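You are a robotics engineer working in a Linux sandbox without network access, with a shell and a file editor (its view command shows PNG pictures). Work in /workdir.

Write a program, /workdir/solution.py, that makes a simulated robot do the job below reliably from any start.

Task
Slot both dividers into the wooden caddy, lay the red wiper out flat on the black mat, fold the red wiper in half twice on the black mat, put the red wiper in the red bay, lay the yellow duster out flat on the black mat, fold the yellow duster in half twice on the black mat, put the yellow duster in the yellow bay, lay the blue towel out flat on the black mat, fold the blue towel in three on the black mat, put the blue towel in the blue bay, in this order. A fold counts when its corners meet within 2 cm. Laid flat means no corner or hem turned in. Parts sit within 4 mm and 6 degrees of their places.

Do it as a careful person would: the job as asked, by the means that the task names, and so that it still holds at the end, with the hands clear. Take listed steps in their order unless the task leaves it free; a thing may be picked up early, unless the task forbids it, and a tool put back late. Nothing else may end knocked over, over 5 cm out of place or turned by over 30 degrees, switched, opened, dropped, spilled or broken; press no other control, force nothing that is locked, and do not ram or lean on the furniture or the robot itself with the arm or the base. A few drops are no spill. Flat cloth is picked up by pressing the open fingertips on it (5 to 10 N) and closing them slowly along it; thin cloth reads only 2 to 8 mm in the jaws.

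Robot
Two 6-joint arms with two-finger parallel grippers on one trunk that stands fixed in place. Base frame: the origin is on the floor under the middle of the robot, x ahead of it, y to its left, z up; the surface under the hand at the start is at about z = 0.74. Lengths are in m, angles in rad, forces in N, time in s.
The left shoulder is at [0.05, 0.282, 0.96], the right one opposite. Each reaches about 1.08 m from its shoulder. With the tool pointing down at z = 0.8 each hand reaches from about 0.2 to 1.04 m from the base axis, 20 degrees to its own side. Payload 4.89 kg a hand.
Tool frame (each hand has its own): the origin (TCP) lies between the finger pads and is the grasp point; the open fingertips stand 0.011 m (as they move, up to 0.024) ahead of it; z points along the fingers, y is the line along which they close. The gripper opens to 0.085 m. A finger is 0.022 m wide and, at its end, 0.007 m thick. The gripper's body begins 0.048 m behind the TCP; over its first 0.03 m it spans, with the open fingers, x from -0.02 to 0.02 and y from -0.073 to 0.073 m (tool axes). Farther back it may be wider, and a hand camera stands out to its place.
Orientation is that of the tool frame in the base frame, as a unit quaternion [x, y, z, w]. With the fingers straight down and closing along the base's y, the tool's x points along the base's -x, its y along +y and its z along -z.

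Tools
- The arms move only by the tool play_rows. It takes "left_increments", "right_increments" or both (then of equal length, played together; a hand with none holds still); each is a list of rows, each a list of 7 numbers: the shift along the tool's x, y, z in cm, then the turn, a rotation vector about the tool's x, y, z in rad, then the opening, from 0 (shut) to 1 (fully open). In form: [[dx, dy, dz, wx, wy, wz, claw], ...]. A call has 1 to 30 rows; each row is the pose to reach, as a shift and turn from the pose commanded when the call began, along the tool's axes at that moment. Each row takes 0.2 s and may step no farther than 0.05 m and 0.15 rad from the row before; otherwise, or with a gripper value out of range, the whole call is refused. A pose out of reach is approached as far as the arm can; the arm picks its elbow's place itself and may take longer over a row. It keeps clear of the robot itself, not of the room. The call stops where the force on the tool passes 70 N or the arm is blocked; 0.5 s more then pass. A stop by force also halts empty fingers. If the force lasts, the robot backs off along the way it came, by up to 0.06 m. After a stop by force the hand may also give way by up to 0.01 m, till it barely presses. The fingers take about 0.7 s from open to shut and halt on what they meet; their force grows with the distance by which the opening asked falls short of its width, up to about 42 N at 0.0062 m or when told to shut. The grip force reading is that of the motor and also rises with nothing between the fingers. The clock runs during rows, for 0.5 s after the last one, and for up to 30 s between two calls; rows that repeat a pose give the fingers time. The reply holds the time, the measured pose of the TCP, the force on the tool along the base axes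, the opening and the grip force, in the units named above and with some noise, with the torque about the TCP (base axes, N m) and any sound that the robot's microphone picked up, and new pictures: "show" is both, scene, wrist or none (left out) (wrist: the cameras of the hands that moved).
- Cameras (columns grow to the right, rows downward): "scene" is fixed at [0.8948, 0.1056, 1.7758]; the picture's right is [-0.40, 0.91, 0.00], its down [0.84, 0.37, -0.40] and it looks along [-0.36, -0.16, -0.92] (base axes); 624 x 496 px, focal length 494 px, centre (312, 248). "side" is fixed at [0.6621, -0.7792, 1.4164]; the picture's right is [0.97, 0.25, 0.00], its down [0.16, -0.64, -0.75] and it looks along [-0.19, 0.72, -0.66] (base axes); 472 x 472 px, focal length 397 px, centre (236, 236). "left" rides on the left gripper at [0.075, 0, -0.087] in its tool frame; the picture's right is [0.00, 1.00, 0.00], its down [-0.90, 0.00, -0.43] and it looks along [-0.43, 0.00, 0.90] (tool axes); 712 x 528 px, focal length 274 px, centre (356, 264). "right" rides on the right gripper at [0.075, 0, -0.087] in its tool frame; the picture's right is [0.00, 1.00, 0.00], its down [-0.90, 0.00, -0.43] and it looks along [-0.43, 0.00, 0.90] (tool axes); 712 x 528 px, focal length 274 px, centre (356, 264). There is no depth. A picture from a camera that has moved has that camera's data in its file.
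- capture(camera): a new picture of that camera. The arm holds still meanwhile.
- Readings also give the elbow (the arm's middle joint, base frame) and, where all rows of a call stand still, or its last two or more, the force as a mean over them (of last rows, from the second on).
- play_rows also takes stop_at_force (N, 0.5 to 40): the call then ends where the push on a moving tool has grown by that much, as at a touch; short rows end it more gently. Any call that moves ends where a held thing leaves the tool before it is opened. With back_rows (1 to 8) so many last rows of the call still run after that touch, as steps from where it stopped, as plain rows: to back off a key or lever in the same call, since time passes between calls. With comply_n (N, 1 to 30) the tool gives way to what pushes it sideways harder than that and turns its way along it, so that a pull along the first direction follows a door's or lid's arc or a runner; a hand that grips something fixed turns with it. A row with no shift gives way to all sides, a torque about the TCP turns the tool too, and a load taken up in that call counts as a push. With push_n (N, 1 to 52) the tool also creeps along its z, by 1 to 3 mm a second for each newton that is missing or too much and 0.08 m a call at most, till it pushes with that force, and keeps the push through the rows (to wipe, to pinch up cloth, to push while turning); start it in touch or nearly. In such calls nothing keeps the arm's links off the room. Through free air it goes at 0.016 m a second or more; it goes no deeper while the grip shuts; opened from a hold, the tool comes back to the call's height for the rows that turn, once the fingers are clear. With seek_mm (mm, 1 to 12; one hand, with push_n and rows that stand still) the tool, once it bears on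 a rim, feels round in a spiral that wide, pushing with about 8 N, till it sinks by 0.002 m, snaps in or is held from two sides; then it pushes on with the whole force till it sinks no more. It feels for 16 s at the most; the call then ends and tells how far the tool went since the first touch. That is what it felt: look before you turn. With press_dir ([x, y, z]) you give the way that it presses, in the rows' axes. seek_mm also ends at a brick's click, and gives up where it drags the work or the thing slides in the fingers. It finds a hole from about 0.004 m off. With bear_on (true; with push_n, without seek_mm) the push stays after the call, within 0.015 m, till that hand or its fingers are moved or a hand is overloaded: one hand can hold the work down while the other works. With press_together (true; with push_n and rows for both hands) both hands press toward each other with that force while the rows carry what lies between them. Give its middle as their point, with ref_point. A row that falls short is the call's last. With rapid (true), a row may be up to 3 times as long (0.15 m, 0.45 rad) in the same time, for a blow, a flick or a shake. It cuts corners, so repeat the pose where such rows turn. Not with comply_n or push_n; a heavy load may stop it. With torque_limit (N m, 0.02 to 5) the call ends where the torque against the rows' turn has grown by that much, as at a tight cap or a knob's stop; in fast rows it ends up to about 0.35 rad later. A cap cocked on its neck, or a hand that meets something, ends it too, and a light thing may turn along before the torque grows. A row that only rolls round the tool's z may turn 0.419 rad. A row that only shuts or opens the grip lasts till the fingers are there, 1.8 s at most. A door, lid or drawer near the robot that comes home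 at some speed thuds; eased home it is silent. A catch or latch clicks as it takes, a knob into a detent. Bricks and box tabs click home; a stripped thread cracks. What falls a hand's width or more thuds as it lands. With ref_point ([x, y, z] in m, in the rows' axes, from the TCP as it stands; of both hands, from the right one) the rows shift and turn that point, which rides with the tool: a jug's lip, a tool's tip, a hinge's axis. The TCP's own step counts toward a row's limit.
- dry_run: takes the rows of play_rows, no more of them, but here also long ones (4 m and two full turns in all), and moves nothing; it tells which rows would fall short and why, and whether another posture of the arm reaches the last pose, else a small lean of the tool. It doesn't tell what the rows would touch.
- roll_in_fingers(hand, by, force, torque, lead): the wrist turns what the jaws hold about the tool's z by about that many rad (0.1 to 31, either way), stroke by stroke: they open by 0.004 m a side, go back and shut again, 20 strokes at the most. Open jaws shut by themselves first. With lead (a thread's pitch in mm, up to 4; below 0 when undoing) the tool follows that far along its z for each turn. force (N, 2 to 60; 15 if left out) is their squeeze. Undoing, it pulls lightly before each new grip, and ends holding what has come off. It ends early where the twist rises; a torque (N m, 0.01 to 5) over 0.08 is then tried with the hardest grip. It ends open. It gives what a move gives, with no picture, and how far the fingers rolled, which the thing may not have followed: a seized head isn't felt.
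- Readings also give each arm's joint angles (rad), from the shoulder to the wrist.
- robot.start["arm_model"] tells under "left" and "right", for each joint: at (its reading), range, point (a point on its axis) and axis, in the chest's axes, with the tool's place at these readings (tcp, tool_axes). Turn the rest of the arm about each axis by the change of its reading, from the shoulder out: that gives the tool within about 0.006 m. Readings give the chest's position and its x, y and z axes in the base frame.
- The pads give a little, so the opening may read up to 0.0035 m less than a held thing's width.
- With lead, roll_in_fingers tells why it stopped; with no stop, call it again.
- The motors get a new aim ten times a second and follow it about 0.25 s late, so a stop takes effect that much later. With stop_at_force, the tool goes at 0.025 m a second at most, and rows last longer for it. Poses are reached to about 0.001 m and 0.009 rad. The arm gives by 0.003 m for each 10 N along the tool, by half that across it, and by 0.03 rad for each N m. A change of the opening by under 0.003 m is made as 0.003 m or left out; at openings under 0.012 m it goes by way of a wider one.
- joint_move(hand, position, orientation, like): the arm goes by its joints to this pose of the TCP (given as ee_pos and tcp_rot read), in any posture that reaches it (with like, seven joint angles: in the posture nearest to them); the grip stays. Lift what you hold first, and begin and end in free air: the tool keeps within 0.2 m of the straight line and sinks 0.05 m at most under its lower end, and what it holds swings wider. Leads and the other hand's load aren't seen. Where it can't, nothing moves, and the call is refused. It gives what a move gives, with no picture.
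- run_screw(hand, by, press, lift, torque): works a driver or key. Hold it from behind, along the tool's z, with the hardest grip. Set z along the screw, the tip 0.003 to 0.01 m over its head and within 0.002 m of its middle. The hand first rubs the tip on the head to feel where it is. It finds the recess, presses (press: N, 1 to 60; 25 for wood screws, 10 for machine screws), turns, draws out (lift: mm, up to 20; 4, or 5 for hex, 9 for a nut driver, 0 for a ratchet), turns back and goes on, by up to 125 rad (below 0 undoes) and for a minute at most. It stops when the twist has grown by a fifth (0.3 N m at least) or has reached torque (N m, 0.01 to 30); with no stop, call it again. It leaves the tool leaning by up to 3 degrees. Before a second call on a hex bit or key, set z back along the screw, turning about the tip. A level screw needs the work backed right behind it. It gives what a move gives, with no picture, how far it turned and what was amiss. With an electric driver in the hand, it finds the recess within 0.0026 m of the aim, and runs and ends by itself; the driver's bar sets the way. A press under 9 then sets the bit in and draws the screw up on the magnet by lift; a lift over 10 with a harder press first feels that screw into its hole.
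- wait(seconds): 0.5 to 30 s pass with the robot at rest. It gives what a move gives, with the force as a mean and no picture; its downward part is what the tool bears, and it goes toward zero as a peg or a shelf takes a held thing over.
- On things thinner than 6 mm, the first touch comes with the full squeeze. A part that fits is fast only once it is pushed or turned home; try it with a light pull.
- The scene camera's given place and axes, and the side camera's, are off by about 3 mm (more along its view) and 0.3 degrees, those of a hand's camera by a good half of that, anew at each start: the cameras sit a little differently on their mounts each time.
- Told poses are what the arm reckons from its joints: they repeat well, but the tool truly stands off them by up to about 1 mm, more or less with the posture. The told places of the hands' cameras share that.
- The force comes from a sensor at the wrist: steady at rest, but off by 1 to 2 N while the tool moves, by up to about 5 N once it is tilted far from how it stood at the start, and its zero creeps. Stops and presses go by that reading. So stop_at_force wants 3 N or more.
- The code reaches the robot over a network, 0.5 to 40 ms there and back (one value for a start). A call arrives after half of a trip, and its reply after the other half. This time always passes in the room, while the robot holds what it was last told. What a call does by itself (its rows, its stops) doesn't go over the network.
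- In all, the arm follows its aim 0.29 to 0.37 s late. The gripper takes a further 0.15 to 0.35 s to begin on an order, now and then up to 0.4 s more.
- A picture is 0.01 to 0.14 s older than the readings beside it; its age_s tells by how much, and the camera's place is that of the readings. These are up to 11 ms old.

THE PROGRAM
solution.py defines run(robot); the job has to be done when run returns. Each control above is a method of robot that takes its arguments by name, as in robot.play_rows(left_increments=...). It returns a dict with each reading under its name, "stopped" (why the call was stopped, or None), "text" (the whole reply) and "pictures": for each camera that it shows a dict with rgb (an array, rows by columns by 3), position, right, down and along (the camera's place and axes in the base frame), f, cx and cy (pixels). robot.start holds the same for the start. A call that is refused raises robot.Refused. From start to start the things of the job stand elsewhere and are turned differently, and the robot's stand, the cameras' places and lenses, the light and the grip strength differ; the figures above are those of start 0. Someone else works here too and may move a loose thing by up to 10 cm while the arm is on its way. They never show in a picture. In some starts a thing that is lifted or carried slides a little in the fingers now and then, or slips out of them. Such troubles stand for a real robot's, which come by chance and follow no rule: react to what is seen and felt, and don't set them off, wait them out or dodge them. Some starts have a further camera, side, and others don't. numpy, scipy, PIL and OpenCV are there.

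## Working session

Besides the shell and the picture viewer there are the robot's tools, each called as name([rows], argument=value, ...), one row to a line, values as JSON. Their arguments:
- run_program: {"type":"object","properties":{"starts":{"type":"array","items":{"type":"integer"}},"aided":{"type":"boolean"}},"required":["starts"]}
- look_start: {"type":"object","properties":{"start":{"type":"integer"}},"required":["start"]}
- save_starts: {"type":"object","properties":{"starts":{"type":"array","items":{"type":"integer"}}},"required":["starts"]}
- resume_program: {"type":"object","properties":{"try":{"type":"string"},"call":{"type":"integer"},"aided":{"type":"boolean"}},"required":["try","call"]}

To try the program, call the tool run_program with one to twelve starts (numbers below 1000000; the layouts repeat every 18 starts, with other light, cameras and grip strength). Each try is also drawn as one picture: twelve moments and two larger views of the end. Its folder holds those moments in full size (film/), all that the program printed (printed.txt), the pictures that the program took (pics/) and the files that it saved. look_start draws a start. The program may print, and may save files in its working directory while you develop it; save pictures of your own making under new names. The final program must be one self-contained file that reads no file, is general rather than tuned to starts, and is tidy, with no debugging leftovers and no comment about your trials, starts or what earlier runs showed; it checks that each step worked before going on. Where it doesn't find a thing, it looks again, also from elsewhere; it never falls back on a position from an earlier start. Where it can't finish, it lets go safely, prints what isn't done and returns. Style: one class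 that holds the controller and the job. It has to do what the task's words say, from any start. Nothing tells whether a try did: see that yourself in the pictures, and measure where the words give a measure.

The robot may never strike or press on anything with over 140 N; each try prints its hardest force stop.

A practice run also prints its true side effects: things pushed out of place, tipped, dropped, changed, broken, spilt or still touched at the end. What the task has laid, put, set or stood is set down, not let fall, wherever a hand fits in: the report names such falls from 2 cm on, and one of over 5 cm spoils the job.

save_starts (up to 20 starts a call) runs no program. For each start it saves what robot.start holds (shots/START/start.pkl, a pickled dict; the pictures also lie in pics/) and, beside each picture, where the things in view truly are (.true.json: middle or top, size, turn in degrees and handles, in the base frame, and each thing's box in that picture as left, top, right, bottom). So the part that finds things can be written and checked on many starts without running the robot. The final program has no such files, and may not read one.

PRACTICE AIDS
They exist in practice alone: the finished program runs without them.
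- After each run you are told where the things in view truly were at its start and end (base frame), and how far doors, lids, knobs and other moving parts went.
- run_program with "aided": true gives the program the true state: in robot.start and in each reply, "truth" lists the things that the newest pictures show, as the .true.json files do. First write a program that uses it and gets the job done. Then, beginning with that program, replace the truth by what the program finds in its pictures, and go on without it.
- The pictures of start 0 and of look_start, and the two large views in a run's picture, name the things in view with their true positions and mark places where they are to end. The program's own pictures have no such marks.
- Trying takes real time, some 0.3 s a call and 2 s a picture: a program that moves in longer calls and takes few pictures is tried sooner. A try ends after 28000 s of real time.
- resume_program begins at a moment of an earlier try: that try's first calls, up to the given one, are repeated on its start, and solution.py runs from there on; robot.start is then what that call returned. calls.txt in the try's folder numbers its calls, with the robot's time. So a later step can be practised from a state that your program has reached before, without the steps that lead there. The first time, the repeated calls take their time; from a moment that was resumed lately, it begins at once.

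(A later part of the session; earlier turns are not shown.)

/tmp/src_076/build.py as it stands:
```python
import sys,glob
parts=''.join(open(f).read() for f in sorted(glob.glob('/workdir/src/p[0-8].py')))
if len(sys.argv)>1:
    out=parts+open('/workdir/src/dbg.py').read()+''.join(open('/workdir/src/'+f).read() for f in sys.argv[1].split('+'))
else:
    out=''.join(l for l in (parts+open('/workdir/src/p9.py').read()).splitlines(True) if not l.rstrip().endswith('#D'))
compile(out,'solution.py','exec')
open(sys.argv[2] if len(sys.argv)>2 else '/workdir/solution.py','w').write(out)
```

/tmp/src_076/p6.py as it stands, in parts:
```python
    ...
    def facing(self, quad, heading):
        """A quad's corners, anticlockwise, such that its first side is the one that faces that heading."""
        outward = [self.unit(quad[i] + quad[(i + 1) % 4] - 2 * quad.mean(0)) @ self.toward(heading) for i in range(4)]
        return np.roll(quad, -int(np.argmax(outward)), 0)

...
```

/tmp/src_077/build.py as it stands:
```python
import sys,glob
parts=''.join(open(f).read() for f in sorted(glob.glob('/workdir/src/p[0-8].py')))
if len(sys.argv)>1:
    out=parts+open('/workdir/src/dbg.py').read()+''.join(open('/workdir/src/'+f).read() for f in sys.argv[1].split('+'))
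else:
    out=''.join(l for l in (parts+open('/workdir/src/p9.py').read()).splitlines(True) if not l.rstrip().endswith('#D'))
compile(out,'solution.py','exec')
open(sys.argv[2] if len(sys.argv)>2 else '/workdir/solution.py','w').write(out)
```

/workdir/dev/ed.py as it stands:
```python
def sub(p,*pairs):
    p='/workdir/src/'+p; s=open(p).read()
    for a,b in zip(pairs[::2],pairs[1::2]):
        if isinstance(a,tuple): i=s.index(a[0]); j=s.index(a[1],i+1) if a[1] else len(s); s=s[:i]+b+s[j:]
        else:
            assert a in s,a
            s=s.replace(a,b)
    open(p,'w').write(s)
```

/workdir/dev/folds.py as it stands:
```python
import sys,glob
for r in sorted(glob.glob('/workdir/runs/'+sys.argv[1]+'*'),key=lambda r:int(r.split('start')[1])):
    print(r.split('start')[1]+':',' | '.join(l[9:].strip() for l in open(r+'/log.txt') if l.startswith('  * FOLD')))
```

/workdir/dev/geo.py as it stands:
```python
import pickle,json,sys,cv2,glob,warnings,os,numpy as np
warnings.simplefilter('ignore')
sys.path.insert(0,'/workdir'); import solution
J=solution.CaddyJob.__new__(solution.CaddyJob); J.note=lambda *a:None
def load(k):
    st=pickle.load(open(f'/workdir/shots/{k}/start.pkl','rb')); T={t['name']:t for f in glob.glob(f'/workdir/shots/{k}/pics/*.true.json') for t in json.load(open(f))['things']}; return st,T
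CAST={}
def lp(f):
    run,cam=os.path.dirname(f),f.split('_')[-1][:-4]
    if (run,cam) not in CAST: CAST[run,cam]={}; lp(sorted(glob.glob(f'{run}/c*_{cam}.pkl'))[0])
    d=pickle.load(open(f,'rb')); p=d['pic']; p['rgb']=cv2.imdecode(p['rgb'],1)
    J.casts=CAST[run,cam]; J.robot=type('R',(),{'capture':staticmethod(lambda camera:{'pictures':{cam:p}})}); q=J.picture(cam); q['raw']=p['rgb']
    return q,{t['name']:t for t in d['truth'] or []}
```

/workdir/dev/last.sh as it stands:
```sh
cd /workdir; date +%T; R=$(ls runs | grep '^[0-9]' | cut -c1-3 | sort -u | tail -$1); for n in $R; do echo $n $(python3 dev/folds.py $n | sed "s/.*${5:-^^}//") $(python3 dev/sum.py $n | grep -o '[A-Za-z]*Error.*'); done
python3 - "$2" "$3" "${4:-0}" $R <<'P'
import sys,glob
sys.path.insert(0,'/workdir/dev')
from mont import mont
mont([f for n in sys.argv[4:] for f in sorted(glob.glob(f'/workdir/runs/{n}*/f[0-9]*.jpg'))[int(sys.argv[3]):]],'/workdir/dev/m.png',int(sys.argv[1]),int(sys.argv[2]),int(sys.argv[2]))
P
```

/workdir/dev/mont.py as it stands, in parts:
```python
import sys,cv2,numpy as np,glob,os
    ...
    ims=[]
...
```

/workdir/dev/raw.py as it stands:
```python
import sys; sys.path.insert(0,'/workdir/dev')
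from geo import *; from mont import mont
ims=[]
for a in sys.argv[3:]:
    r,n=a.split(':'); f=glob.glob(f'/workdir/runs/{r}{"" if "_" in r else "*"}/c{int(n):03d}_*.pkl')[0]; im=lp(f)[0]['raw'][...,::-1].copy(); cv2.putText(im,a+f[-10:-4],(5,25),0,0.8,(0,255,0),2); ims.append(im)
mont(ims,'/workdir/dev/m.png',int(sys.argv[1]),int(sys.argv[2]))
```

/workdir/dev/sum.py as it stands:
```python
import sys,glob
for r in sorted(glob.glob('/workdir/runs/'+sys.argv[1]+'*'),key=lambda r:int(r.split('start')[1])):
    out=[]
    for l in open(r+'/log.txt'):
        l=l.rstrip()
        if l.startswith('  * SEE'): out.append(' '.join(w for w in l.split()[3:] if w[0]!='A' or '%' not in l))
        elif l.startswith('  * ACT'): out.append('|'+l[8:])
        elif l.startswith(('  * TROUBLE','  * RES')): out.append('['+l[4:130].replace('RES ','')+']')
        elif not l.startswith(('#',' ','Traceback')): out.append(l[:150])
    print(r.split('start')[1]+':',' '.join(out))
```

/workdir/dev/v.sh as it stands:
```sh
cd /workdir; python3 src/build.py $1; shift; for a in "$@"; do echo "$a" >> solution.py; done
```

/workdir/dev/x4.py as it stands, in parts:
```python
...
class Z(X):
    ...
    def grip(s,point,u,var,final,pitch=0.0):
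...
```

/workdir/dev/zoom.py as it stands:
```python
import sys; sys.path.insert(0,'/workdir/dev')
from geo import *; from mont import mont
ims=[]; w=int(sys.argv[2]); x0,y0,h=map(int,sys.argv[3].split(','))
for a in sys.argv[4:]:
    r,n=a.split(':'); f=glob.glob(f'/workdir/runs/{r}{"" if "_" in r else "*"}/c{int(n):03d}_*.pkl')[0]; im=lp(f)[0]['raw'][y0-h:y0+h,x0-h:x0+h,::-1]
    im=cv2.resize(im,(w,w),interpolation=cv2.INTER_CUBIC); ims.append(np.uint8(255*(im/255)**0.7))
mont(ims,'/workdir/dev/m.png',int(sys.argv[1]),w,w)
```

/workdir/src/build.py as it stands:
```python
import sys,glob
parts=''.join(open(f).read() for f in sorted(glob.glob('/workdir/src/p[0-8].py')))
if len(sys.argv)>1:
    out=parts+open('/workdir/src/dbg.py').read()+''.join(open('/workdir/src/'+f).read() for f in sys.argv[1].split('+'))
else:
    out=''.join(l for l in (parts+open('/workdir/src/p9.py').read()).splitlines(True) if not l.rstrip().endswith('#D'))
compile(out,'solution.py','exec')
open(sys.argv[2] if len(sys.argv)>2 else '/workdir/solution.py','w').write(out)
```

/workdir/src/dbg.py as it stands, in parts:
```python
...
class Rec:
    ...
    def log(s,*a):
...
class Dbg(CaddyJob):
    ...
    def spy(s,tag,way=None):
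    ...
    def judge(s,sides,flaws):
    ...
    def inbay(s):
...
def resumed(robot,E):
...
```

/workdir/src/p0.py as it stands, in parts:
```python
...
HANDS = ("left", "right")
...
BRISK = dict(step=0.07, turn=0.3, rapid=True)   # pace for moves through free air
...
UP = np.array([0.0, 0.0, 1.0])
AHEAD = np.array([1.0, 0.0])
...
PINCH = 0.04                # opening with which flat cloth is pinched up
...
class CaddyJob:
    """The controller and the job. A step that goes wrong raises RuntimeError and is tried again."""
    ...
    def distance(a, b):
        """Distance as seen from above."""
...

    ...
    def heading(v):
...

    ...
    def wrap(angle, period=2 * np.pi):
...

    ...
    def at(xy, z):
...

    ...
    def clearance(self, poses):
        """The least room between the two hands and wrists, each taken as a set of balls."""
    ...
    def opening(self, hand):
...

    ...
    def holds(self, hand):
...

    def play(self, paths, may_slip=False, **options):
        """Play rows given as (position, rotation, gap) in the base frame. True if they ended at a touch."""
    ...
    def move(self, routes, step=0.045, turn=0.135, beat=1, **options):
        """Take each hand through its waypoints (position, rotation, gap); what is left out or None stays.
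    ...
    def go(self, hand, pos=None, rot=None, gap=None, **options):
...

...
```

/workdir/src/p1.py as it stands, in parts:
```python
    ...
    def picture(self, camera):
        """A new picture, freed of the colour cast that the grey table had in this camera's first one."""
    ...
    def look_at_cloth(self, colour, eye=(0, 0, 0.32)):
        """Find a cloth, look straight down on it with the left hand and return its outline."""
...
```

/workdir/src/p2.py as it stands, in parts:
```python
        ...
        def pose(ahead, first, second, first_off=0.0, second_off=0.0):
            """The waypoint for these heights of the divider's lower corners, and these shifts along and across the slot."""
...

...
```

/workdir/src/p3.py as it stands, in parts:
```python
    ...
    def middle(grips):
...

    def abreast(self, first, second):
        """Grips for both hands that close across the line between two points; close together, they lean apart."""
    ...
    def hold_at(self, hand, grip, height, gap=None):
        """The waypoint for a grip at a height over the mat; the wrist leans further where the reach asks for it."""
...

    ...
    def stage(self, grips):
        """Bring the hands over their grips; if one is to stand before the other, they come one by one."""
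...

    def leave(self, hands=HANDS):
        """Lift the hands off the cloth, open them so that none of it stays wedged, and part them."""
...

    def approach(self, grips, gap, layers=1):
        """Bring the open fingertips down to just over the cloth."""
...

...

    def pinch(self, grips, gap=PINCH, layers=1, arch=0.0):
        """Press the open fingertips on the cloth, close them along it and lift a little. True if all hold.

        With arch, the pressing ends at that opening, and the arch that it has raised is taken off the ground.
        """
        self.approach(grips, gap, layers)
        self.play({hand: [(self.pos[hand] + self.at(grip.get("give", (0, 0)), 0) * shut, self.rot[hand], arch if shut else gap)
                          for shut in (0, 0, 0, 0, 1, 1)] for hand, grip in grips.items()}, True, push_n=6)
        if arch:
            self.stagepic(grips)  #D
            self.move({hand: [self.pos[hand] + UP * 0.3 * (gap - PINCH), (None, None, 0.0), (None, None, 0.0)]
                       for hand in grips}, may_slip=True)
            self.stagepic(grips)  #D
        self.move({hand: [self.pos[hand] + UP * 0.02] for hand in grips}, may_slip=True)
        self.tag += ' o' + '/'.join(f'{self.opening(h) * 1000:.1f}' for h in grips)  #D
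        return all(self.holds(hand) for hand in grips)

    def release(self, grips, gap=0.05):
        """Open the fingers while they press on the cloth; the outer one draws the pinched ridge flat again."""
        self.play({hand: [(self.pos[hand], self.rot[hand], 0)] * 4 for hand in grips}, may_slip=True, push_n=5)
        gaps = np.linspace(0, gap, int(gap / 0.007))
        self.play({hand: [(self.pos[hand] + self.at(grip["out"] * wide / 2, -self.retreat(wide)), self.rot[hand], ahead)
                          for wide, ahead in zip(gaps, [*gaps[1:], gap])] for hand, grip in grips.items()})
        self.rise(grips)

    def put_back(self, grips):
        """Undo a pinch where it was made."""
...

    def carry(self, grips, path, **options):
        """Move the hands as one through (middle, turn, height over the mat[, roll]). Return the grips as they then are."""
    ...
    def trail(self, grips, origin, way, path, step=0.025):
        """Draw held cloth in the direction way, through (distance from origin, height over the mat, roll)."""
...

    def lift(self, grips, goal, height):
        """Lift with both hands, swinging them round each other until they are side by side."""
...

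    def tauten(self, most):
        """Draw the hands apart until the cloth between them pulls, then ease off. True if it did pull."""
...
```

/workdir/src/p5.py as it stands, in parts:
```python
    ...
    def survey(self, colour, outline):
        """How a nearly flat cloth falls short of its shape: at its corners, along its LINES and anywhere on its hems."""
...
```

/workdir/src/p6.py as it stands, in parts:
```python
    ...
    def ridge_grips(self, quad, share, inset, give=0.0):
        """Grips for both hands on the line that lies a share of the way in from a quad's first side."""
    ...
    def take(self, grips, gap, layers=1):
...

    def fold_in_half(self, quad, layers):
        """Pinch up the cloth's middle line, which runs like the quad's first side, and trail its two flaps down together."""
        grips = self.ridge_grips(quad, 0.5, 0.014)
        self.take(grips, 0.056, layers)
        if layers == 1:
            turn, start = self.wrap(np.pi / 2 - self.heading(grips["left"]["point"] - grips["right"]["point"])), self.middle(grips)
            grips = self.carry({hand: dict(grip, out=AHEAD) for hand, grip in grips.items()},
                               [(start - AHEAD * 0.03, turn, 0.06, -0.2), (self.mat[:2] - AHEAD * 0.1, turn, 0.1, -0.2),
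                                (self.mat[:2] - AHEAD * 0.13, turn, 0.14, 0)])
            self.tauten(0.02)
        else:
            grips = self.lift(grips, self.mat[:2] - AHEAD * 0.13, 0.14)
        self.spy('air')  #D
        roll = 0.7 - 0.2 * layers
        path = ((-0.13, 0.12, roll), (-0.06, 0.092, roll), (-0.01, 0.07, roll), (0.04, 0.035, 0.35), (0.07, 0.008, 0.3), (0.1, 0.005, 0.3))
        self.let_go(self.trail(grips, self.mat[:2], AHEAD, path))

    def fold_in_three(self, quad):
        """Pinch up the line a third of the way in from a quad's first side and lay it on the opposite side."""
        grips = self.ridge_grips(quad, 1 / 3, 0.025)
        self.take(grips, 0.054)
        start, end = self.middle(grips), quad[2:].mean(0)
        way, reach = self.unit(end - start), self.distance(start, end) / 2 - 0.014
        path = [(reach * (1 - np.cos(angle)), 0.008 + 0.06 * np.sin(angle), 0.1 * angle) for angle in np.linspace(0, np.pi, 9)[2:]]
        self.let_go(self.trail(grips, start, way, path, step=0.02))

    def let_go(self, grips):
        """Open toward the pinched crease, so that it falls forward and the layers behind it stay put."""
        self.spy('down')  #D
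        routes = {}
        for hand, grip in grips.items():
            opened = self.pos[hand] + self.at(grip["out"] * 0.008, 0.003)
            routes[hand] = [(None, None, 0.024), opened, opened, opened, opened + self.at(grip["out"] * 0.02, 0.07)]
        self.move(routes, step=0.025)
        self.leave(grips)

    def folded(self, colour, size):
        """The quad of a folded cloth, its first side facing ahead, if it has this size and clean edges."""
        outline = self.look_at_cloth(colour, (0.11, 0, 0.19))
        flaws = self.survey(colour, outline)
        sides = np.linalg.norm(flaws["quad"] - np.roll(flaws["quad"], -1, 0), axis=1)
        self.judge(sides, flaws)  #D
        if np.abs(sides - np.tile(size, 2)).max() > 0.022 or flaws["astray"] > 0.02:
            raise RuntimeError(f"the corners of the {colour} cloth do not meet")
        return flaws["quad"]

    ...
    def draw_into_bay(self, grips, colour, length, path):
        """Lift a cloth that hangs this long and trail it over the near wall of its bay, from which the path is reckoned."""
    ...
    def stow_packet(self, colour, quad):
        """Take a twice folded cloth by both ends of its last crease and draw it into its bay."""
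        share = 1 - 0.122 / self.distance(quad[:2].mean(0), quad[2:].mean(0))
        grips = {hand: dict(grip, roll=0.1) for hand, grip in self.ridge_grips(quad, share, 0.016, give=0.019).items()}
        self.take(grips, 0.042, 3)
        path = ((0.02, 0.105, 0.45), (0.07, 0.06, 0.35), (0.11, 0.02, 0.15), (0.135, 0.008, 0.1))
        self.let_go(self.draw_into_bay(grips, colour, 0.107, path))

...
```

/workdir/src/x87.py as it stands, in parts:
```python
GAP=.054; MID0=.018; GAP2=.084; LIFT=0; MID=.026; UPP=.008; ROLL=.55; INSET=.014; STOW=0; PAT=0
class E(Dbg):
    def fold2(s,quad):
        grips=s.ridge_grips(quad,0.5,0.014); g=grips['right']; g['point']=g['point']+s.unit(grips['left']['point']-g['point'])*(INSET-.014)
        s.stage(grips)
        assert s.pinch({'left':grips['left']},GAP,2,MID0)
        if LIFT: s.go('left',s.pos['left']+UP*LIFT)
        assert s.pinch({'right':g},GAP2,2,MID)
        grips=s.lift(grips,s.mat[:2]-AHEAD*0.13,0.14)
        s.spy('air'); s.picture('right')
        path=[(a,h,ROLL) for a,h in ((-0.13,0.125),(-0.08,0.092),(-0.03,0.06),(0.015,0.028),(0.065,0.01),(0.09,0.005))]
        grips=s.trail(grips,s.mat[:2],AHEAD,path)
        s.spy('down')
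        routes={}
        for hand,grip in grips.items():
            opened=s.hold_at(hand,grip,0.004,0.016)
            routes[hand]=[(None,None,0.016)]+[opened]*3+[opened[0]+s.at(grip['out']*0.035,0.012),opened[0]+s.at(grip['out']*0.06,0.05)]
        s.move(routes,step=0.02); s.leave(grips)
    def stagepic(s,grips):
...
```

```bash
cd /workdir; sh dev/last.sh 1 3 420 1; cut -c1-170 runs/092*/log.txt | sed -n '5p;11,32p'
```

```text
12:40:44
092 9: Q257/129/256/128 a3 01:5,-1 32:2,-2 h10 | air -21,14 -11,6 20,-10 12,-10 | down -28,16 -12,8 22,-10 18,-14 =55 h32 | Q126/127/144/151 a17 o4.0 o4.0 -21,22 -10,11 18,-15 14,-17 =54 h19
  * truth red 0.51 0.754 [[0.508, -0.053, 0.746], [0.513, -0.054, 0.745], [0.511, 0.202, 0.745], [0.509, 0.204, 0.746]]
#8 170.1  | L [0.6285,0.0752,0.7702] F[-0.4,-0.6,-0.6] o54.0
#9 173.2 {'push_n': 6} | L [0.6288,0.074,0.7712] F[0.5,-2.0,6.4] o17.6
#10 173.2 capture{'camera': 'left'}
  * RAW left [[10, -125], [15, -125], [17, 126], [16, 127]] 0.764
#11 175.1  | L [0.6278,0.075,0.7727] F[0.4,-0.3,0.0] o4.0
#12 175.1 capture{'camera': 'left'}
  * RAW left [[18, -123], [23, -123], [22, 124], [22, 125]] 0.765
#13 176.0  | L [0.6278,0.0752,0.7923] F[-0.1,-0.2,-0.7] o4.0
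#14 177.6  | R [0.5156,0.0782,0.762] F[0.3,-0.9,-1.4] o84.8
#15 181.8 {'push_n': 6} | R [0.5169,0.0781,0.7696] F[-3.2,-8.6,25.2] o30.8
#16 181.8 capture{'camera': 'right'}
  * RAW right [[10, -100], [15, -102], [23, 118], [24, 119]] 0.784
#17 184.1  | R [0.517,0.0784,0.7705] F[0.2,-1.1,1.2] o4.0
#18 184.1 capture{'camera': 'right'}
  * RAW right [[-1, -82], [4, -84], [20, 115], [20, 115]] 0.783
#19 185.0  | R [0.5168,0.0782,0.7897] F[0.0,-1.4,-1.0] o4.0
#20 188.1  | L [0.3817,0.1296,0.9098] F[-0.1,-1.4,-0.1] o4.0 | R [0.3811,0.0191,0.9092] F[0.6,0.9,-1.1] o4.0
#21 188.1 capture{'camera': 'left'}
  * FOLD air -21,14 -11,6 20,-10 12,-10
#22 188.1 capture{'camera': 'right'}
#23 192.6  | L [0.6146,0.1303,0.7741] F[-0.4,-1.3,0.2] o3.6 | R [0.6135,0.0185,0.7741] F[-0.6,2.1,1.7] o4.0
#24 192.6 capture{'camera': 'left'}
```

```bash
cd /workdir; cat > /tmp/c.py <<'E'
import sys,numpy as np
src=''.join(open(f'/workdir/src/p{i}.py').read() for i in range(7)); exec(src)
s=CaddyJob.__new__(CaddyJob)
def cl(mat,pl,pr,hl,hr,d=.1,line=np.array([1.,0])):
    s.mat=np.array([*mat,.744]); g=s.abreast(s.mat[:2]+line*.011,s.mat[:2]+line*(.011+d)); g['left']['pitch']=pl; g['right']['pitch']=pr
    P={h:s.hold_at(h,g[h],z) for h,z in zip(HANDS,(hl,hr))}; return round(s.clearance(P)*1000)
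print('091',cl((.512,.075),-.25,-.25,0,.11),cl((.512,.075),-.25,-.25,0,0),'092',cl((.512,.075),-.29,-.29,0,.11),'089',cl((.462,.025),-.25,-.25,0,.11))
for mat in [(.412,.125),(.462,.025),(.512,.075),(.362,-.025),(.512,.125),(.412,.175)]:
    print(mat,[[cl(mat,p,0,.02,z) for z in (0,.04,.08)] for p in (-.45,-.55,-.65)],[cl(mat,-.45,0,0,0,line=np.array([0,1.]))])
E
python3 /tmp/c.py
```

```text
091 -14 18 092 -2 089 -5
(0.412, 0.125) [[15, 3, 5], [39, 30, 32], [57, 57, 60]] [27]
(0.462, 0.025) [[21, 11, 14], [44, 36, 38], [57, 57, 65]] [27]
(0.512, 0.075) [[16, 5, 7], [40, 31, 33], [57, 57, 61]] [27]
(0.362, -0.025) [[30, 21, 25], [44, 42, 47], [57, 57, 69]] [27]
(0.512, 0.125) [[13, 1, 3], [38, 28, 31], [57, 56, 59]] [27]
(0.412, 0.175) [[11, -1, 1], [37, 27, 29], [57, 55, 57]] [27]
```

```bash
cd /workdir
python3 - <<'E'
import sys; sys.path.insert(0,'dev')
from ed import sub
sub('x87.py',("        s.stage(grips)","        s.spy('air')"),"""        L,R=dict(grips['left'],pitch=0.),dict(g,pitch=0.)
        s.stage({'left':L}); assert s.pinch({'left':L},GAP,2,MID0)
        over=s.hold_at('right',R,0.11)
        s.move({'left':[s.hold_at('left',dict(L,pitch=-0.55),0.018+LIFT)]}); s.move({'right':[(over[0]-[0,.1,0],over[1]),over]},**BRISK); s.stagepic({'right':R})
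        assert s.pinch({'right':R},GAP2,2,MID)
        grips=s.lift(grips,s.mat[:2]-AHEAD*0.13,0.14)
""")
E
sh dev/v.sh x87.py STOW=0
```

```text
(no output)
```

resume_program(try="078_start9", call=95, aided=true)

```text
start 9: the program ran to its end; ended at 206 s after 29 calls; force stops 0; side effects: none; picture: runs/093_start9/film.png
truly, at the start (base frame, m): long divider middle [0.884, -0.261, 0.772], turned -75.0 degrees; short divider middle [0.845, -0.272, 0.772], turned -75.0 degrees; red wiper middle [0.755, 0.108, 0.756], its own corners [[0.705, 0.199, 0.759], [0.694, 0.117, 0.741], [0.8, 0.088, 0.741], [0.738, 0.187, 0.745]], 21% lying open; black mat top [0.512, 0.075, 0.744], turned -90.0 degrees; red bay top [0.472, -0.205, 0.746], turned -90.0 degrees; yellow duster middle [0.954, 0.109, 0.756], its own corners [[0.992, 0.213, 0.743], [0.954, 0.131, 0.74], [0.879, 0.003, 0.741], [0.961, 0.138, 0.777]], 23% lying open; yellow bay top [0.662, -0.205, 0.746], turned -90.0 degrees; blue towel middle [0.748, 0.371, 0.756], its own corners [[0.781, 0.459, 0.741], [0.807, 0.351, 0.742], [0.753, 0.256, 0.744], [0.641, 0.367, 0.741]], 29% lying open; blue bay top [0.567, -0.36, 0.746], turned -90.0 degrees; wooden caddy middle [0.567, -0.275, 0.762], turned -90.0 degrees; red scrap tray middle [0.727, 0.515, 0.756], turned -90.0 degrees; divider rest middle [0.864, -0.267, 0.752], turned -75.0 degrees
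truly, at the end (base frame, m): long divider middle [0.884, -0.261, 0.772], turned -75.0 degrees; short divider middle [0.845, -0.272, 0.772], turned -75.0 degrees; red wiper middle [0.577, 0.075, 0.751], its own corners [[0.533, 0.011, 0.745], [0.512, 0.03, 0.745], [0.519, 0.005, 0.745], [0.544, 0.001, 0.745]], 26% lying open; black mat top [0.512, 0.075, 0.744], turned -90.0 degrees; red bay top [0.472, -0.205, 0.746], turned -90.0 degrees; yellow duster middle [0.954, 0.109, 0.756], its own corners [[0.992, 0.213, 0.743], [0.954, 0.131, 0.74], [0.879, 0.003, 0.741], [0.961, 0.138, 0.777]], 23% lying open; yellow bay top [0.662, -0.205, 0.746], turned -90.0 degrees; blue towel middle [0.748, 0.371, 0.756], its own corners [[0.781, 0.459, 0.741], [0.807, 0.351, 0.742], [0.753, 0.256, 0.744], [0.641, 0.367, 0.741]], 29% lying open; blue bay top [0.567, -0.36, 0.746], turned -90.0 degrees; wooden caddy middle [0.567, -0.275, 0.762], turned -90.0 degrees; divider rest middle [0.864, -0.267, 0.752], turned -75.0 degrees; short stitching lock middle [0.722, -0.59, 0.748], turned -96.0 degrees
```

```bash
cd /workdir; sh dev/last.sh 1 3 420 1; cut -c1-170 runs/093*/log.txt | sed -n '9,32p'; python3 dev/raw.py 4 440 $(grep "camera': 'right" runs/093*/log.txt | sed 's/#\([0-9]*\).*/093:\1/')
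```

```text
12:44:09
093 9: Q257/129/256/128 a3 01:5,-1 32:2,-2 h10 | air -5,12 13,-10 10,-2 -18,0 | down -4,0 17,-17 8,8 -22,8 =46 h54 | Q125/134/133/131 a16 o3.6 o5.2 -6,1 15,-18 8,7 -17,11 =43 h31
#6 167.1  | L [0.6218,0.0752,0.7683] F[-0.3,-0.4,-0.2] o54.0
#7 170.2 {'push_n': 6} | L [0.6226,0.0746,0.7696] F[0.0,-0.3,6.6] o16.8
#8 170.2 capture{'camera': 'left'}
  * RAW left [[12, -124], [17, -124], [17, 124], [15, 126]] 0.767
#9 172.1  | L [0.6219,0.075,0.7712] F[0.4,-0.5,-0.2] o3.6
#10 172.1 capture{'camera': 'left'}
  * RAW left [[20, -123], [25, -122], [23, 122], [21, 124]] 0.772
#11 173.0  | L [0.6218,0.0752,0.7909] F[-0.7,-0.1,-0.9] o3.6
#12 174.6  | L [0.6342,0.0752,0.7881] F[0.5,-0.6,-1.2] o3.6
#13 177.6 {'rapid': True} | R [0.522,0.0776,0.879] F[0.3,0.0,0.3] o84.8
#14 177.6 capture{'camera': 'right'}
  * RAW right [[23, -113], [28, -113], [21, 110], [20, 112]] 0.801
#15 180.2  | R [0.5226,0.0779,0.7601] F[-0.2,0.2,0.1] o84.8
#16 183.9 {'push_n': 6} | R [0.523,0.0782,0.7701] F[1.2,-0.6,5.1] o25.6
#17 183.9 capture{'camera': 'right'}
  * RAW right [[5, -80], [9, -82], [1, 76], [2, 75]] 0.802
#18 189.9  | R [0.5225,0.0776,0.7806] F[0.3,-0.1,0.0] o5.2
#19 189.9 capture{'camera': 'right'}
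  * RAW right [[1, -82], [5, -82], [-4, 76], [-5, 61]] 0.803
#20 190.8  | R [0.5225,0.0774,0.8007] F[0.1,0.3,-0.7] o5.2
#21 194.5  | L [0.3817,0.1307,0.9096] F[-0.6,-1.1,-0.7] o3.6 | R [0.3813,0.0186,0.9101] F[-0.1,0.5,-0.7] o5.2
#22 194.5 capture{'camera': 'left'}
  * FOLD air -5,12 13,-10 10,-2 -18,0
#23 194.5 capture{'camera': 'right'}
```

View /workdir/dev/m.png

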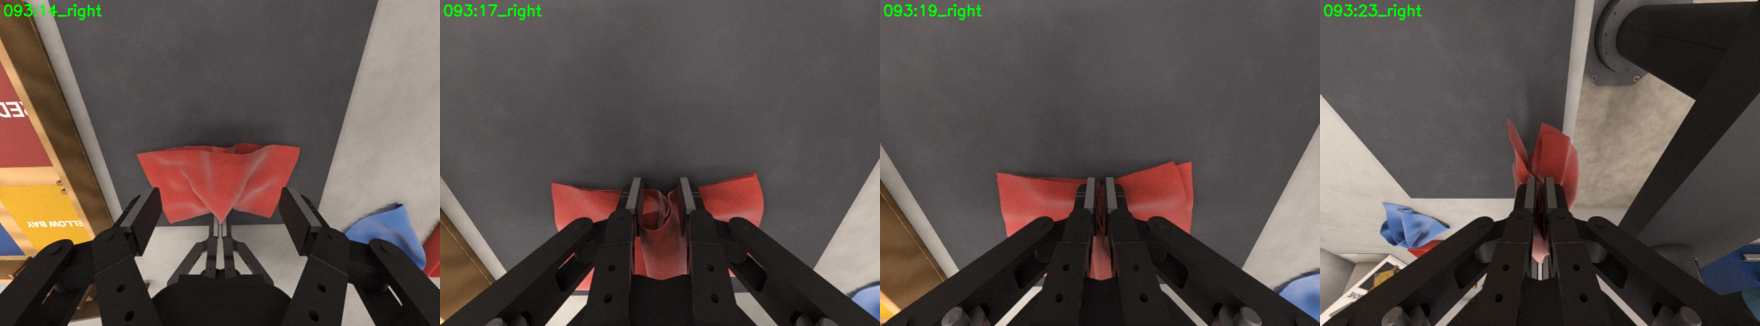

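```bash
cd /workdir; python3 - <<'E'
import sys; sys.path.insert(0,'dev')
from ed import sub
sub('p3.py',('    def pinch(self','    def release('),'''    def gather(self, grips, gap, narrowed, layers):
        """Press the open fingertips on the cloth and close them along it."""
        self.approach(grips, gap, layers)
        self.play({hand: [(self.pos[hand] + self.at(grip.get("give", (0, 0)), 0) * shut, self.rot[hand], narrowed if shut else gap)
                          for shut in (0, 0, 0, 0, 1, 1)] for hand, grip in grips.items()}, True, push_n=6)

    def lifts(self, grips):
        """Lift a little. True if all hands hold."""
        self.move({hand: [self.pos[hand] + UP * 0.02] for hand in grips}, may_slip=True)
        self.tag += ' o' + '/'.join(f'{self.opening(h) * 1000:.1f}' for h in grips)  #D
        return all(self.holds(hand) for hand in grips)

    def pinch(self, grips, gap=PINCH, layers=1):
        self.gather(grips, gap, 0.0, layers)
        return self.lifts(grips)

    def arch_up(self, grips, gap, narrowed, layers):
        """Raise an arch with upright fingers and close on it without pressing, so that its layers stay together."""
        self.gather({hand: dict(grip, pitch=0.0) for hand, grip in grips.items()}, gap, narrowed, layers)
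        self.stagepic(grips)  #D
        poses = {hand: self.hold_at(hand, grip, 0.001 * layers + 0.25 * (gap - PINCH)) for hand, grip in grips.items()}
        self.move({hand: [self.pos[hand] + UP * 0.004, pose, pose, (None, None, 0.0)] for hand, pose in poses.items()}, may_slip=True)
        self.stagepic(grips)  #D
        return self.lifts(grips)

''')
sub('x87.py',("        L,R=","        grips=s.lift"),"""        grips={'left':dict(grips['left'],pitch=-.5),'right':dict(g,pitch=0.)}; L,R=grips['left'],grips['right']
        s.stage({'left':dict(L,pitch=0)}); assert s.arch_up({'left':L},GAP,MID0,2)
        over=s.hold_at('right',R,0.09)
        s.move({'right':[(over[0]-[0,.1,0],over[1]),over]},**BRISK); s.stagepic({'right':R})
        assert s.arch_up({'right':R},GAP2,MID,2)
""")
E
sh dev/v.sh x87.py STOW=0
```

```text
(no output)
```

resume_program(try="078_start9", call=95, aided=true)

```text
start 9: the program ran to its end; ended at 201 s after 29 calls; force stops 0; side effects: none; picture: runs/094_start9/film.png
truly, at the start (base frame, m): long divider middle [0.884, -0.261, 0.772], turned -75.0 degrees; short divider middle [0.845, -0.272, 0.772], turned -75.0 degrees; red wiper middle [0.755, 0.108, 0.756], its own corners [[0.705, 0.199, 0.759], [0.694, 0.117, 0.741], [0.8, 0.088, 0.741], [0.738, 0.187, 0.745]], 21% lying open; black mat top [0.512, 0.075, 0.744], turned -90.0 degrees; red bay top [0.472, -0.205, 0.746], turned -90.0 degrees; yellow duster middle [0.954, 0.109, 0.756], its own corners [[0.992, 0.213, 0.743], [0.954, 0.131, 0.74], [0.879, 0.003, 0.741], [0.961, 0.138, 0.777]], 23% lying open; yellow bay top [0.662, -0.205, 0.746], turned -90.0 degrees; blue towel middle [0.748, 0.371, 0.756], its own corners [[0.781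, 0.459, 0.741], [0.807, 0.351, 0.742], [0.753, 0.256, 0.744], [0.641, 0.367, 0.741]], 29% lying open; blue bay top [0.567, -0.36, 0.746], turned -90.0 degrees; wooden caddy middle [0.567, -0.275, 0.762], turned -90.0 degrees; red scrap tray middle [0.727, 0.515, 0.756], turned -90.0 degrees; divider rest middle [0.864, -0.267, 0.752], turned -75.0 degrees
truly, at the end (base frame, m): long divider middle [0.884, -0.261, 0.772], turned -75.0 degrees; short divider middle [0.845, -0.272, 0.772], turned -75.0 degrees; red wiper middle [0.562, 0.072, 0.749], its own corners [[0.514, 0.008, 0.745], [0.501, 0.016, 0.745], [0.504, 0.007, 0.747], [0.507, 0.006, 0.751]], 27% lying open; black mat top [0.512, 0.075, 0.744], turned -90.0 degrees; red bay top [0.472, -0.205, 0.746], turned -90.0 degrees; yellow duster middle [0.954, 0.109, 0.756], its own corners [[0.992, 0.213, 0.743], [0.954, 0.131, 0.74], [0.879, 0.003, 0.741], [0.961, 0.138, 0.777]], 23% lying open; yellow bay top [0.662, -0.205, 0.746], turned -90.0 degrees; blue towel middle [0.748, 0.371, 0.756], its own corners [[0.781, 0.459, 0.741], [0.807, 0.351, 0.742], [0.753, 0.256, 0.744], [0.641, 0.367, 0.741]], 29% lying open; blue bay top [0.567, -0.36, 0.746], turned -90.0 degrees; wooden caddy middle [0.567, -0.275, 0.762], turned -90.0 degrees; divider rest middle [0.864, -0.267, 0.752], turned -75.0 degrees; short stitching lock middle [0.722, -0.59, 0.748], turned -96.0 degrees
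```

```bash
cd /workdir; sh dev/last.sh 1 3 420 1; cut -c1-170 runs/094*/log.txt | sed -n '9,34p' | grep -v capture; python3 dev/zoom.py 4 420 356,290,130 $(grep "camera': 'right" runs/094*/log.txt | sed 's/#\([0-9]*\).*/094:\1/')
```

```text
12:46:27
094 9: Q257/129/256/128 a3 01:5,-1 32:2,-2 h10 | air -4,2 4,-4 2,1 -2,1 | down -7,2 6,-6 3,2 -2,4 =15 h33 | Q128/131/129/132 a3 o3.6 o4.0 -8,1 6,-7 2,2 0,3 =15 h25
#6 167.2  | L [0.6217,0.0752,0.7683] F[-0.1,-0.4,-0.2] o54.0
#7 170.4 {'push_n': 6} | L [0.6225,0.0745,0.7696] F[-0.2,-0.9,6.2] o17.2
  * RAW left [[12, -124], [17, -124], [17, 124], [15, 126]] 0.767
#9 173.3  | L [0.6325,0.0754,0.7732] F[0.7,-0.6,0.3] o3.6
  * RAW left [[20, -122], [25, -122], [22, 124], [21, 126]] 0.772
#11 174.2  | L [0.6325,0.0756,0.7928] F[0.5,-0.3,-1.0] o3.6
#12 176.4 {'rapid': True} | R [0.5218,0.078,0.8578] F[0.2,0.0,0.0] o84.8
  * RAW right [[23, -118], [27, -118], [24, 121], [22, 122]] 0.792
#14 178.0  | R [0.5222,0.078,0.7599] F[0.1,0.1,0.4] o84.8
#15 181.4 {'push_n': 6} | R [0.523,0.0779,0.7702] F[0.8,0.0,7.7] o24.8
  * RAW right [[5, -83], [9, -84], [8, 91], [12, 89]] 0.792
#17 182.5  | R [0.5205,0.0777,0.7785] F[0.3,-0.4,-0.1] o24.4 STOP stopped in row 3 (right hand): the held thing left the tool; the commanded pose is now the measured one
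#18 184.2  | R [0.5216,0.0773,0.7809] F[0.2,-0.1,0.4] o4.0
  * RAW right [[0, -87], [5, -87], [6, 93], [6, 93]] 0.792
#20 185.1  | R [0.5211,0.0771,0.801] F[0.4,0.3,-0.4] o4.0
#21 188.1  | L [0.3804,0.1343,0.9091] F[-1.0,-1.8,-0.1] o3.6 | R [0.3808,0.0254,0.9066] F[0.4,0.8,0.2] o4.0
  * FOLD air -4,2 4,-4 2,1 -2,1
#24 192.7  | L [0.6123,0.1358,0.7749] F[-0.5,-1.7,0.4] o3.6 | R [0.6145,0.025,0.7741] F[-0.7,1.9,3.3] o4.4
```

View /workdir/dev/m.png

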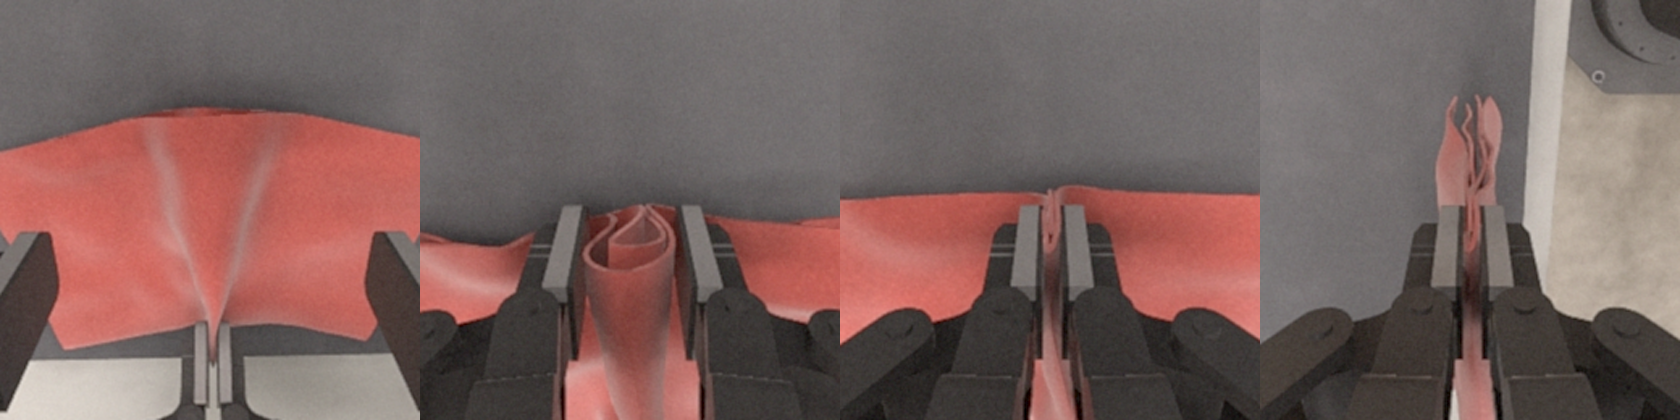

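```bash
cd /workdir
python3 - <<'E'
import sys; sys.path.insert(0,'dev')
from ed import sub
sub('p3.py',('    def arch_up(self','    def release('),'''    def close_on(self, grips, height):
        """Stop pressing and close on gathered cloth at a height over the mat; that way its layers stay together."""
        self.stagepic(grips)  #D
        poses = {hand: self.hold_at(hand, grip, height) for hand, grip in grips.items()}
        self.move({hand: [self.pos[hand] + UP * 0.004, pose, pose] for hand, pose in poses.items()}, may_slip=True)
        self.move({hand: [(*pose[:2], 0.0)] * 2 for hand, pose in poses.items()}, may_slip=True)
        self.stagepic(grips)  #D
        if not self.lifts(grips):
            self.put_back(grips)
            raise RuntimeError("a pinch came up empty")

''')
sub('p6.py',('    def fold_in_half(self','    def fold_in_three('),'''    def trail_down(self, grips, roll):
        """Trail the two flaps that hang from a held ridge down onto the mat together, and let go."""
        self.spy('air')  #D
        path = ((-0.13, 0.125), (-0.08, 0.092), (-0.03, 0.06), (0.015, 0.028), (0.065, 0.01), (0.09, 0.005))
        self.let_go(self.trail(grips, self.mat[:2], AHEAD, [(*point, roll) for point in path]))

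    def fold_in_half(self, quad):
        """Pinch up the flat cloth's middle line, which runs like the quad's first side, and hang the cloth from it."""
        grips = self.ridge_grips(quad, 0.5, 0.014)
        self.stage(grips)
        self.gather(grips, 0.056, 0.018, 1)
        self.close_on(grips, 0.004)
        turn, start = self.wrap(np.pi / 2 - self.heading(grips["left"]["point"] - grips["right"]["point"])), self.middle(grips)
        grips = self.carry({hand: dict(grip, out=AHEAD) for hand, grip in grips.items()},
                           [(start - AHEAD * 0.03, turn, 0.06, -0.2), (self.mat[:2] - AHEAD * 0.1, turn, 0.1, -0.2),
                            (self.mat[:2] - AHEAD * 0.13, turn, 0.14, 0)])
        self.tauten(0.02)
        self.trail_down(grips, 0.5)

    def fold_again(self, quad):
        """Fold a halved cloth the same way. Its creased end is taken first, which starts an arch at its open end."""
        grips = self.ridge_grips(quad, 0.5, 0.014)
        creased, loose = ({hand: dict(grips[hand], pitch=0.0)} for hand in HANDS)
        self.stage(creased)
        self.gather(creased, 0.054, 0.018, 2)
        creased["left"]["pitch"] = -0.5
        self.close_on(creased, 0.005)
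        pos, rot, _ = self.hold_at("right", loose["right"], 0.09)
        self.move({"right": [(pos - [0, 0.1, 0], rot), pos]}, **BRISK)
        self.gather(loose, 0.084, 0.03, 2)
        self.close_on(loose, 0.012)
        self.trail_down(self.lift({**creased, **loose}, self.mat[:2] - AHEAD * 0.13, 0.14), 0.55)

''',('    def let_go(self','    def folded('),'''    def let_go(self, grips):
        """Open a little and draw the fingers off ahead, so that the held crease falls forward."""
        self.spy('down')  #D
        routes = {}
        for hand, grip in grips.items():
            opened = self.pos[hand] + UP * 0.003
            routes[hand] = [(None, None, 0.016), opened, opened, opened, opened + self.at(grip["out"] * 0.035, 0.012),
                            opened + self.at(grip["out"] * 0.04, 0.06)]
        self.move(routes, step=0.02)
        self.leave(grips)

''',('        share = 1 - 0.122','        path = ((0.02, 0.105'),'''        share = 1 - 0.111 / self.distance(quad[:2].mean(0), quad[2:].mean(0))
        grips = {hand: dict(grip, roll=0.1) for hand, grip in self.ridge_grips(quad, share, 0.016, give=0.012).items()}
        self.stage(grips)
        self.gather(grips, 0.048, 0.024, 3)
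        self.close_on({hand: dict(grip, point=grip["point"] - grip["out"] * 0.003) for hand, grip in grips.items()}, 0.004)
''')
E
cat > src/x95.py <<'E'
class E(Dbg):
    def stagepic(s,grips):
        if len(grips)==2: s.spy('st'); s.picture('right')
    def folded(s,colour,size):
        s.outline=o=s.look_at_cloth(colour,(0.11,0,0.19)); f=s.survey(colour,o)
        s.judge(np.linalg.norm(f['quad']-np.roll(f['quad'],-1,0),axis=1),f); return f['quad']
def run(robot):
    r,s=resumed(robot,E); c=s.colour; side=.255
    try:
        s.fold_again(s.facing(s.folded(c,(side,side/2)),np.pi/2))
        q=s.folded(c,0); s.stow_packet(c,q); s.inbay()
    except Exception: r.log(traceback.format_exc())
E
sh dev/v.sh x95.py
```

```text
(no output)
```

resume_program(try="078_start9", call=95, aided=true)

```text
start 9: the program ran to its end; ended at 232 s after 45 calls; force stops 0; side effects: none; picture: runs/095_start9/film.png
truly, at the start (base frame, m): long divider middle [0.884, -0.261, 0.772], turned -75.0 degrees; short divider middle [0.845, -0.272, 0.772], turned -75.0 degrees; red wiper middle [0.755, 0.108, 0.756], its own corners [[0.705, 0.199, 0.759], [0.694, 0.117, 0.741], [0.8, 0.088, 0.741], [0.738, 0.187, 0.745]], 21% lying open; black mat top [0.512, 0.075, 0.744], turned -90.0 degrees; red bay top [0.472, -0.205, 0.746], turned -90.0 degrees; yellow duster middle [0.954, 0.109, 0.756], its own corners [[0.992, 0.213, 0.743], [0.954, 0.131, 0.74], [0.879, 0.003, 0.741], [0.961, 0.138, 0.777]], 23% lying open; yellow bay top [0.662, -0.205, 0.746], turned -90.0 degrees; blue towel middle [0.748, 0.371, 0.756], its own corners [[0.781, 0.459, 0.741], [0.807, 0.351, 0.742], [0.753, 0.256, 0.744], [0.641, 0.367, 0.741]], 29% lying open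; blue bay top [0.567, -0.36, 0.746], turned -90.0 degrees; wooden caddy middle [0.567, -0.275, 0.762], turned -90.0 degrees; red scrap tray middle [0.727, 0.515, 0.756], turned -90.0 degrees; divider rest middle [0.864, -0.267, 0.752], turned -75.0 degrees
truly, at the end (base frame, m): long divider middle [0.884, -0.261, 0.772], turned -75.0 degrees; short divider middle [0.845, -0.272, 0.772], turned -75.0 degrees; red wiper middle [0.499, -0.203, 0.751], its own corners [[0.421, -0.253, 0.747], [0.424, -0.251, 0.749], [0.439, -0.258, 0.749], [0.453, -0.266, 0.751]], 28% lying open; black mat top [0.512, 0.075, 0.744], turned -90.0 degrees; red bay top [0.472, -0.205, 0.746], turned -90.0 degrees; yellow duster middle [0.954, 0.109, 0.756], its own corners [[0.992, 0.213, 0.743], [0.954, 0.131, 0.74], [0.879, 0.003, 0.741], [0.961, 0.138, 0.777]], 23% lying open; yellow bay top [0.662, -0.205, 0.746], turned -90.0 degrees; blue towel middle [0.748, 0.371, 0.756], its own corners [[0.781, 0.459, 0.741], [0.807, 0.351, 0.742], [0.753, 0.256, 0.744], [0.641, 0.367, 0.741]], 29% lying open; blue bay top [0.567, -0.36, 0.746], turned -90.0 degrees; wooden caddy middle [0.567, -0.275, 0.762], turned -90.0 degrees; red scrap tray middle [0.727, 0.515, 0.756], turned -90.0 degrees; blue impeller middle [0.677, 0.64, 0.758], turned -78.0 degrees; cracked impeller middle [0.787, 0.64, 0.758], turned -90.0 degrees; divider rest middle [0.864, -0.267, 0.752], turned -75.0 degrees
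```

```bash
cd /workdir; sh dev/last.sh 1 3 420 1; cp dev/m.png dev/m2.png; python3 dev/zoom.py 4 420 356,290,100 $(grep -E "camera': '(right|left)" runs/095*/log.txt | sed 's/#\([0-9]*\).*/095:\1/' | tail -7 | head -4)
```

```text
12:50:33
095 9: Q257/129/256/128 a3 01:5,-1 32:2,-2 h10 | air -4,2 7,-7 1,1 -4,3 | down -4,0 8,-9 0,3 -4,6 =20 h33 | Q126/130/133/136 a6 o3.2 o4.0 -5,0 8,-9 1,3 -4,5 =19 h19 | st -5,1 8,-9 1,3 -3,5 =18 h24 | st -2,1 10,-8 4,2 -12,6 =27 h31 | air 16,-10 10,-9 -3,5 -23,15 | down 12,-7 8,-9 -2,5 -18,12 =35 h33 | BAY o6.8/4.4 13,-4 10,-6 -5,1 -19,9 =35 h21
```

View /workdir/dev/m.png

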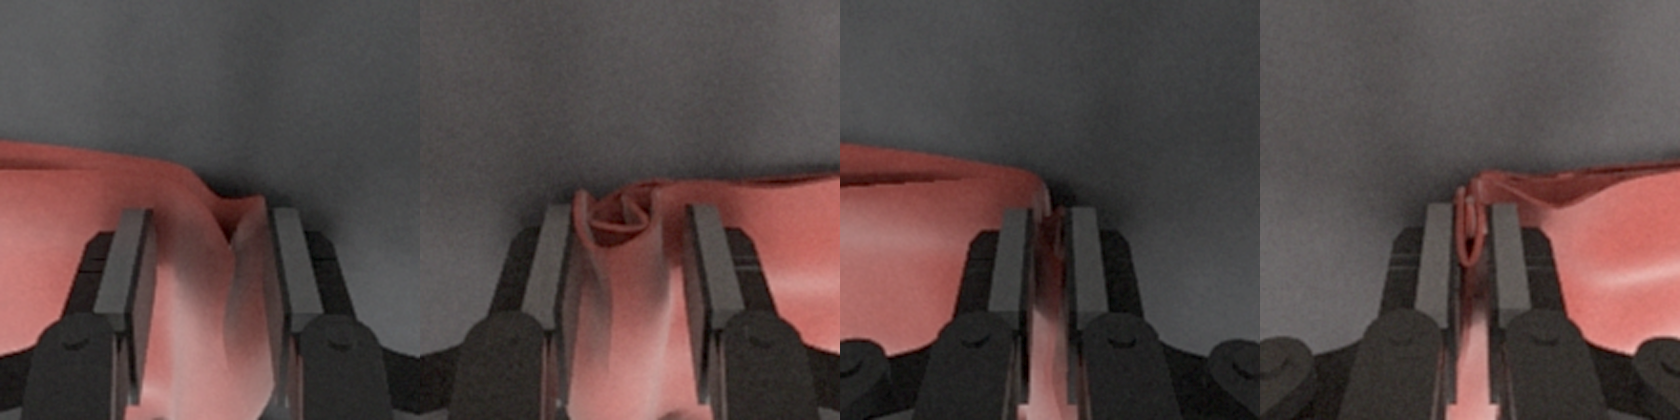

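```bash
cd /workdir
python3 - <<'E'
import sys; sys.path.insert(0,'dev')
from ed import sub
sub('p6.py',('        share = 1 - 0.111','        path = ((0.02, 0.105'),'''        share = 1 - 0.122 / self.distance(quad[:2].mean(0), quad[2:].mean(0))
        grips = {hand: dict(grip, roll=0.1) for hand, grip in self.ridge_grips(quad, share, 0.016, give=0.019).items()}
        self.take(grips, 0.042, 3)
''')
sub('x95.py',"    def folded(s",'''    def stow_packet(s,colour,quad):
        share=1-AT/s.distance(quad[:2].mean(0),quad[2:].mean(0))
        grips={h:dict(g,roll=0.1) for h,g in s.ridge_grips(quad,share,0.016,give=GAP/2-.002).items()}
        s.stage(grips); s.gather(grips,GAP,0.,3); s.stagepic(grips); s.lifts(grips)
        grips=s.draw_into_bay(grips,colour,0.107,PATH)
        for a,h,roll in AFTER:
            s.spy('r'); grips=s.trail(grips,s.middle(grips),AHEAD,[(a,h,roll)])
        s.picture('right'); s.let_go(grips)
    def folded(s''',"class E(Dbg):","AT=.122; GAP=.042; PATH=((0.02, 0.105, 0.45), (0.07, 0.06, 0.35), (0.11, 0.02, 0.15), (0.135, 0.008, 0.1)); AFTER=((0,.007,-.2),(0,.006,-.5))\nclass E(Dbg):")
E
sh dev/v.sh x95.py
```

```text
(no output)
```

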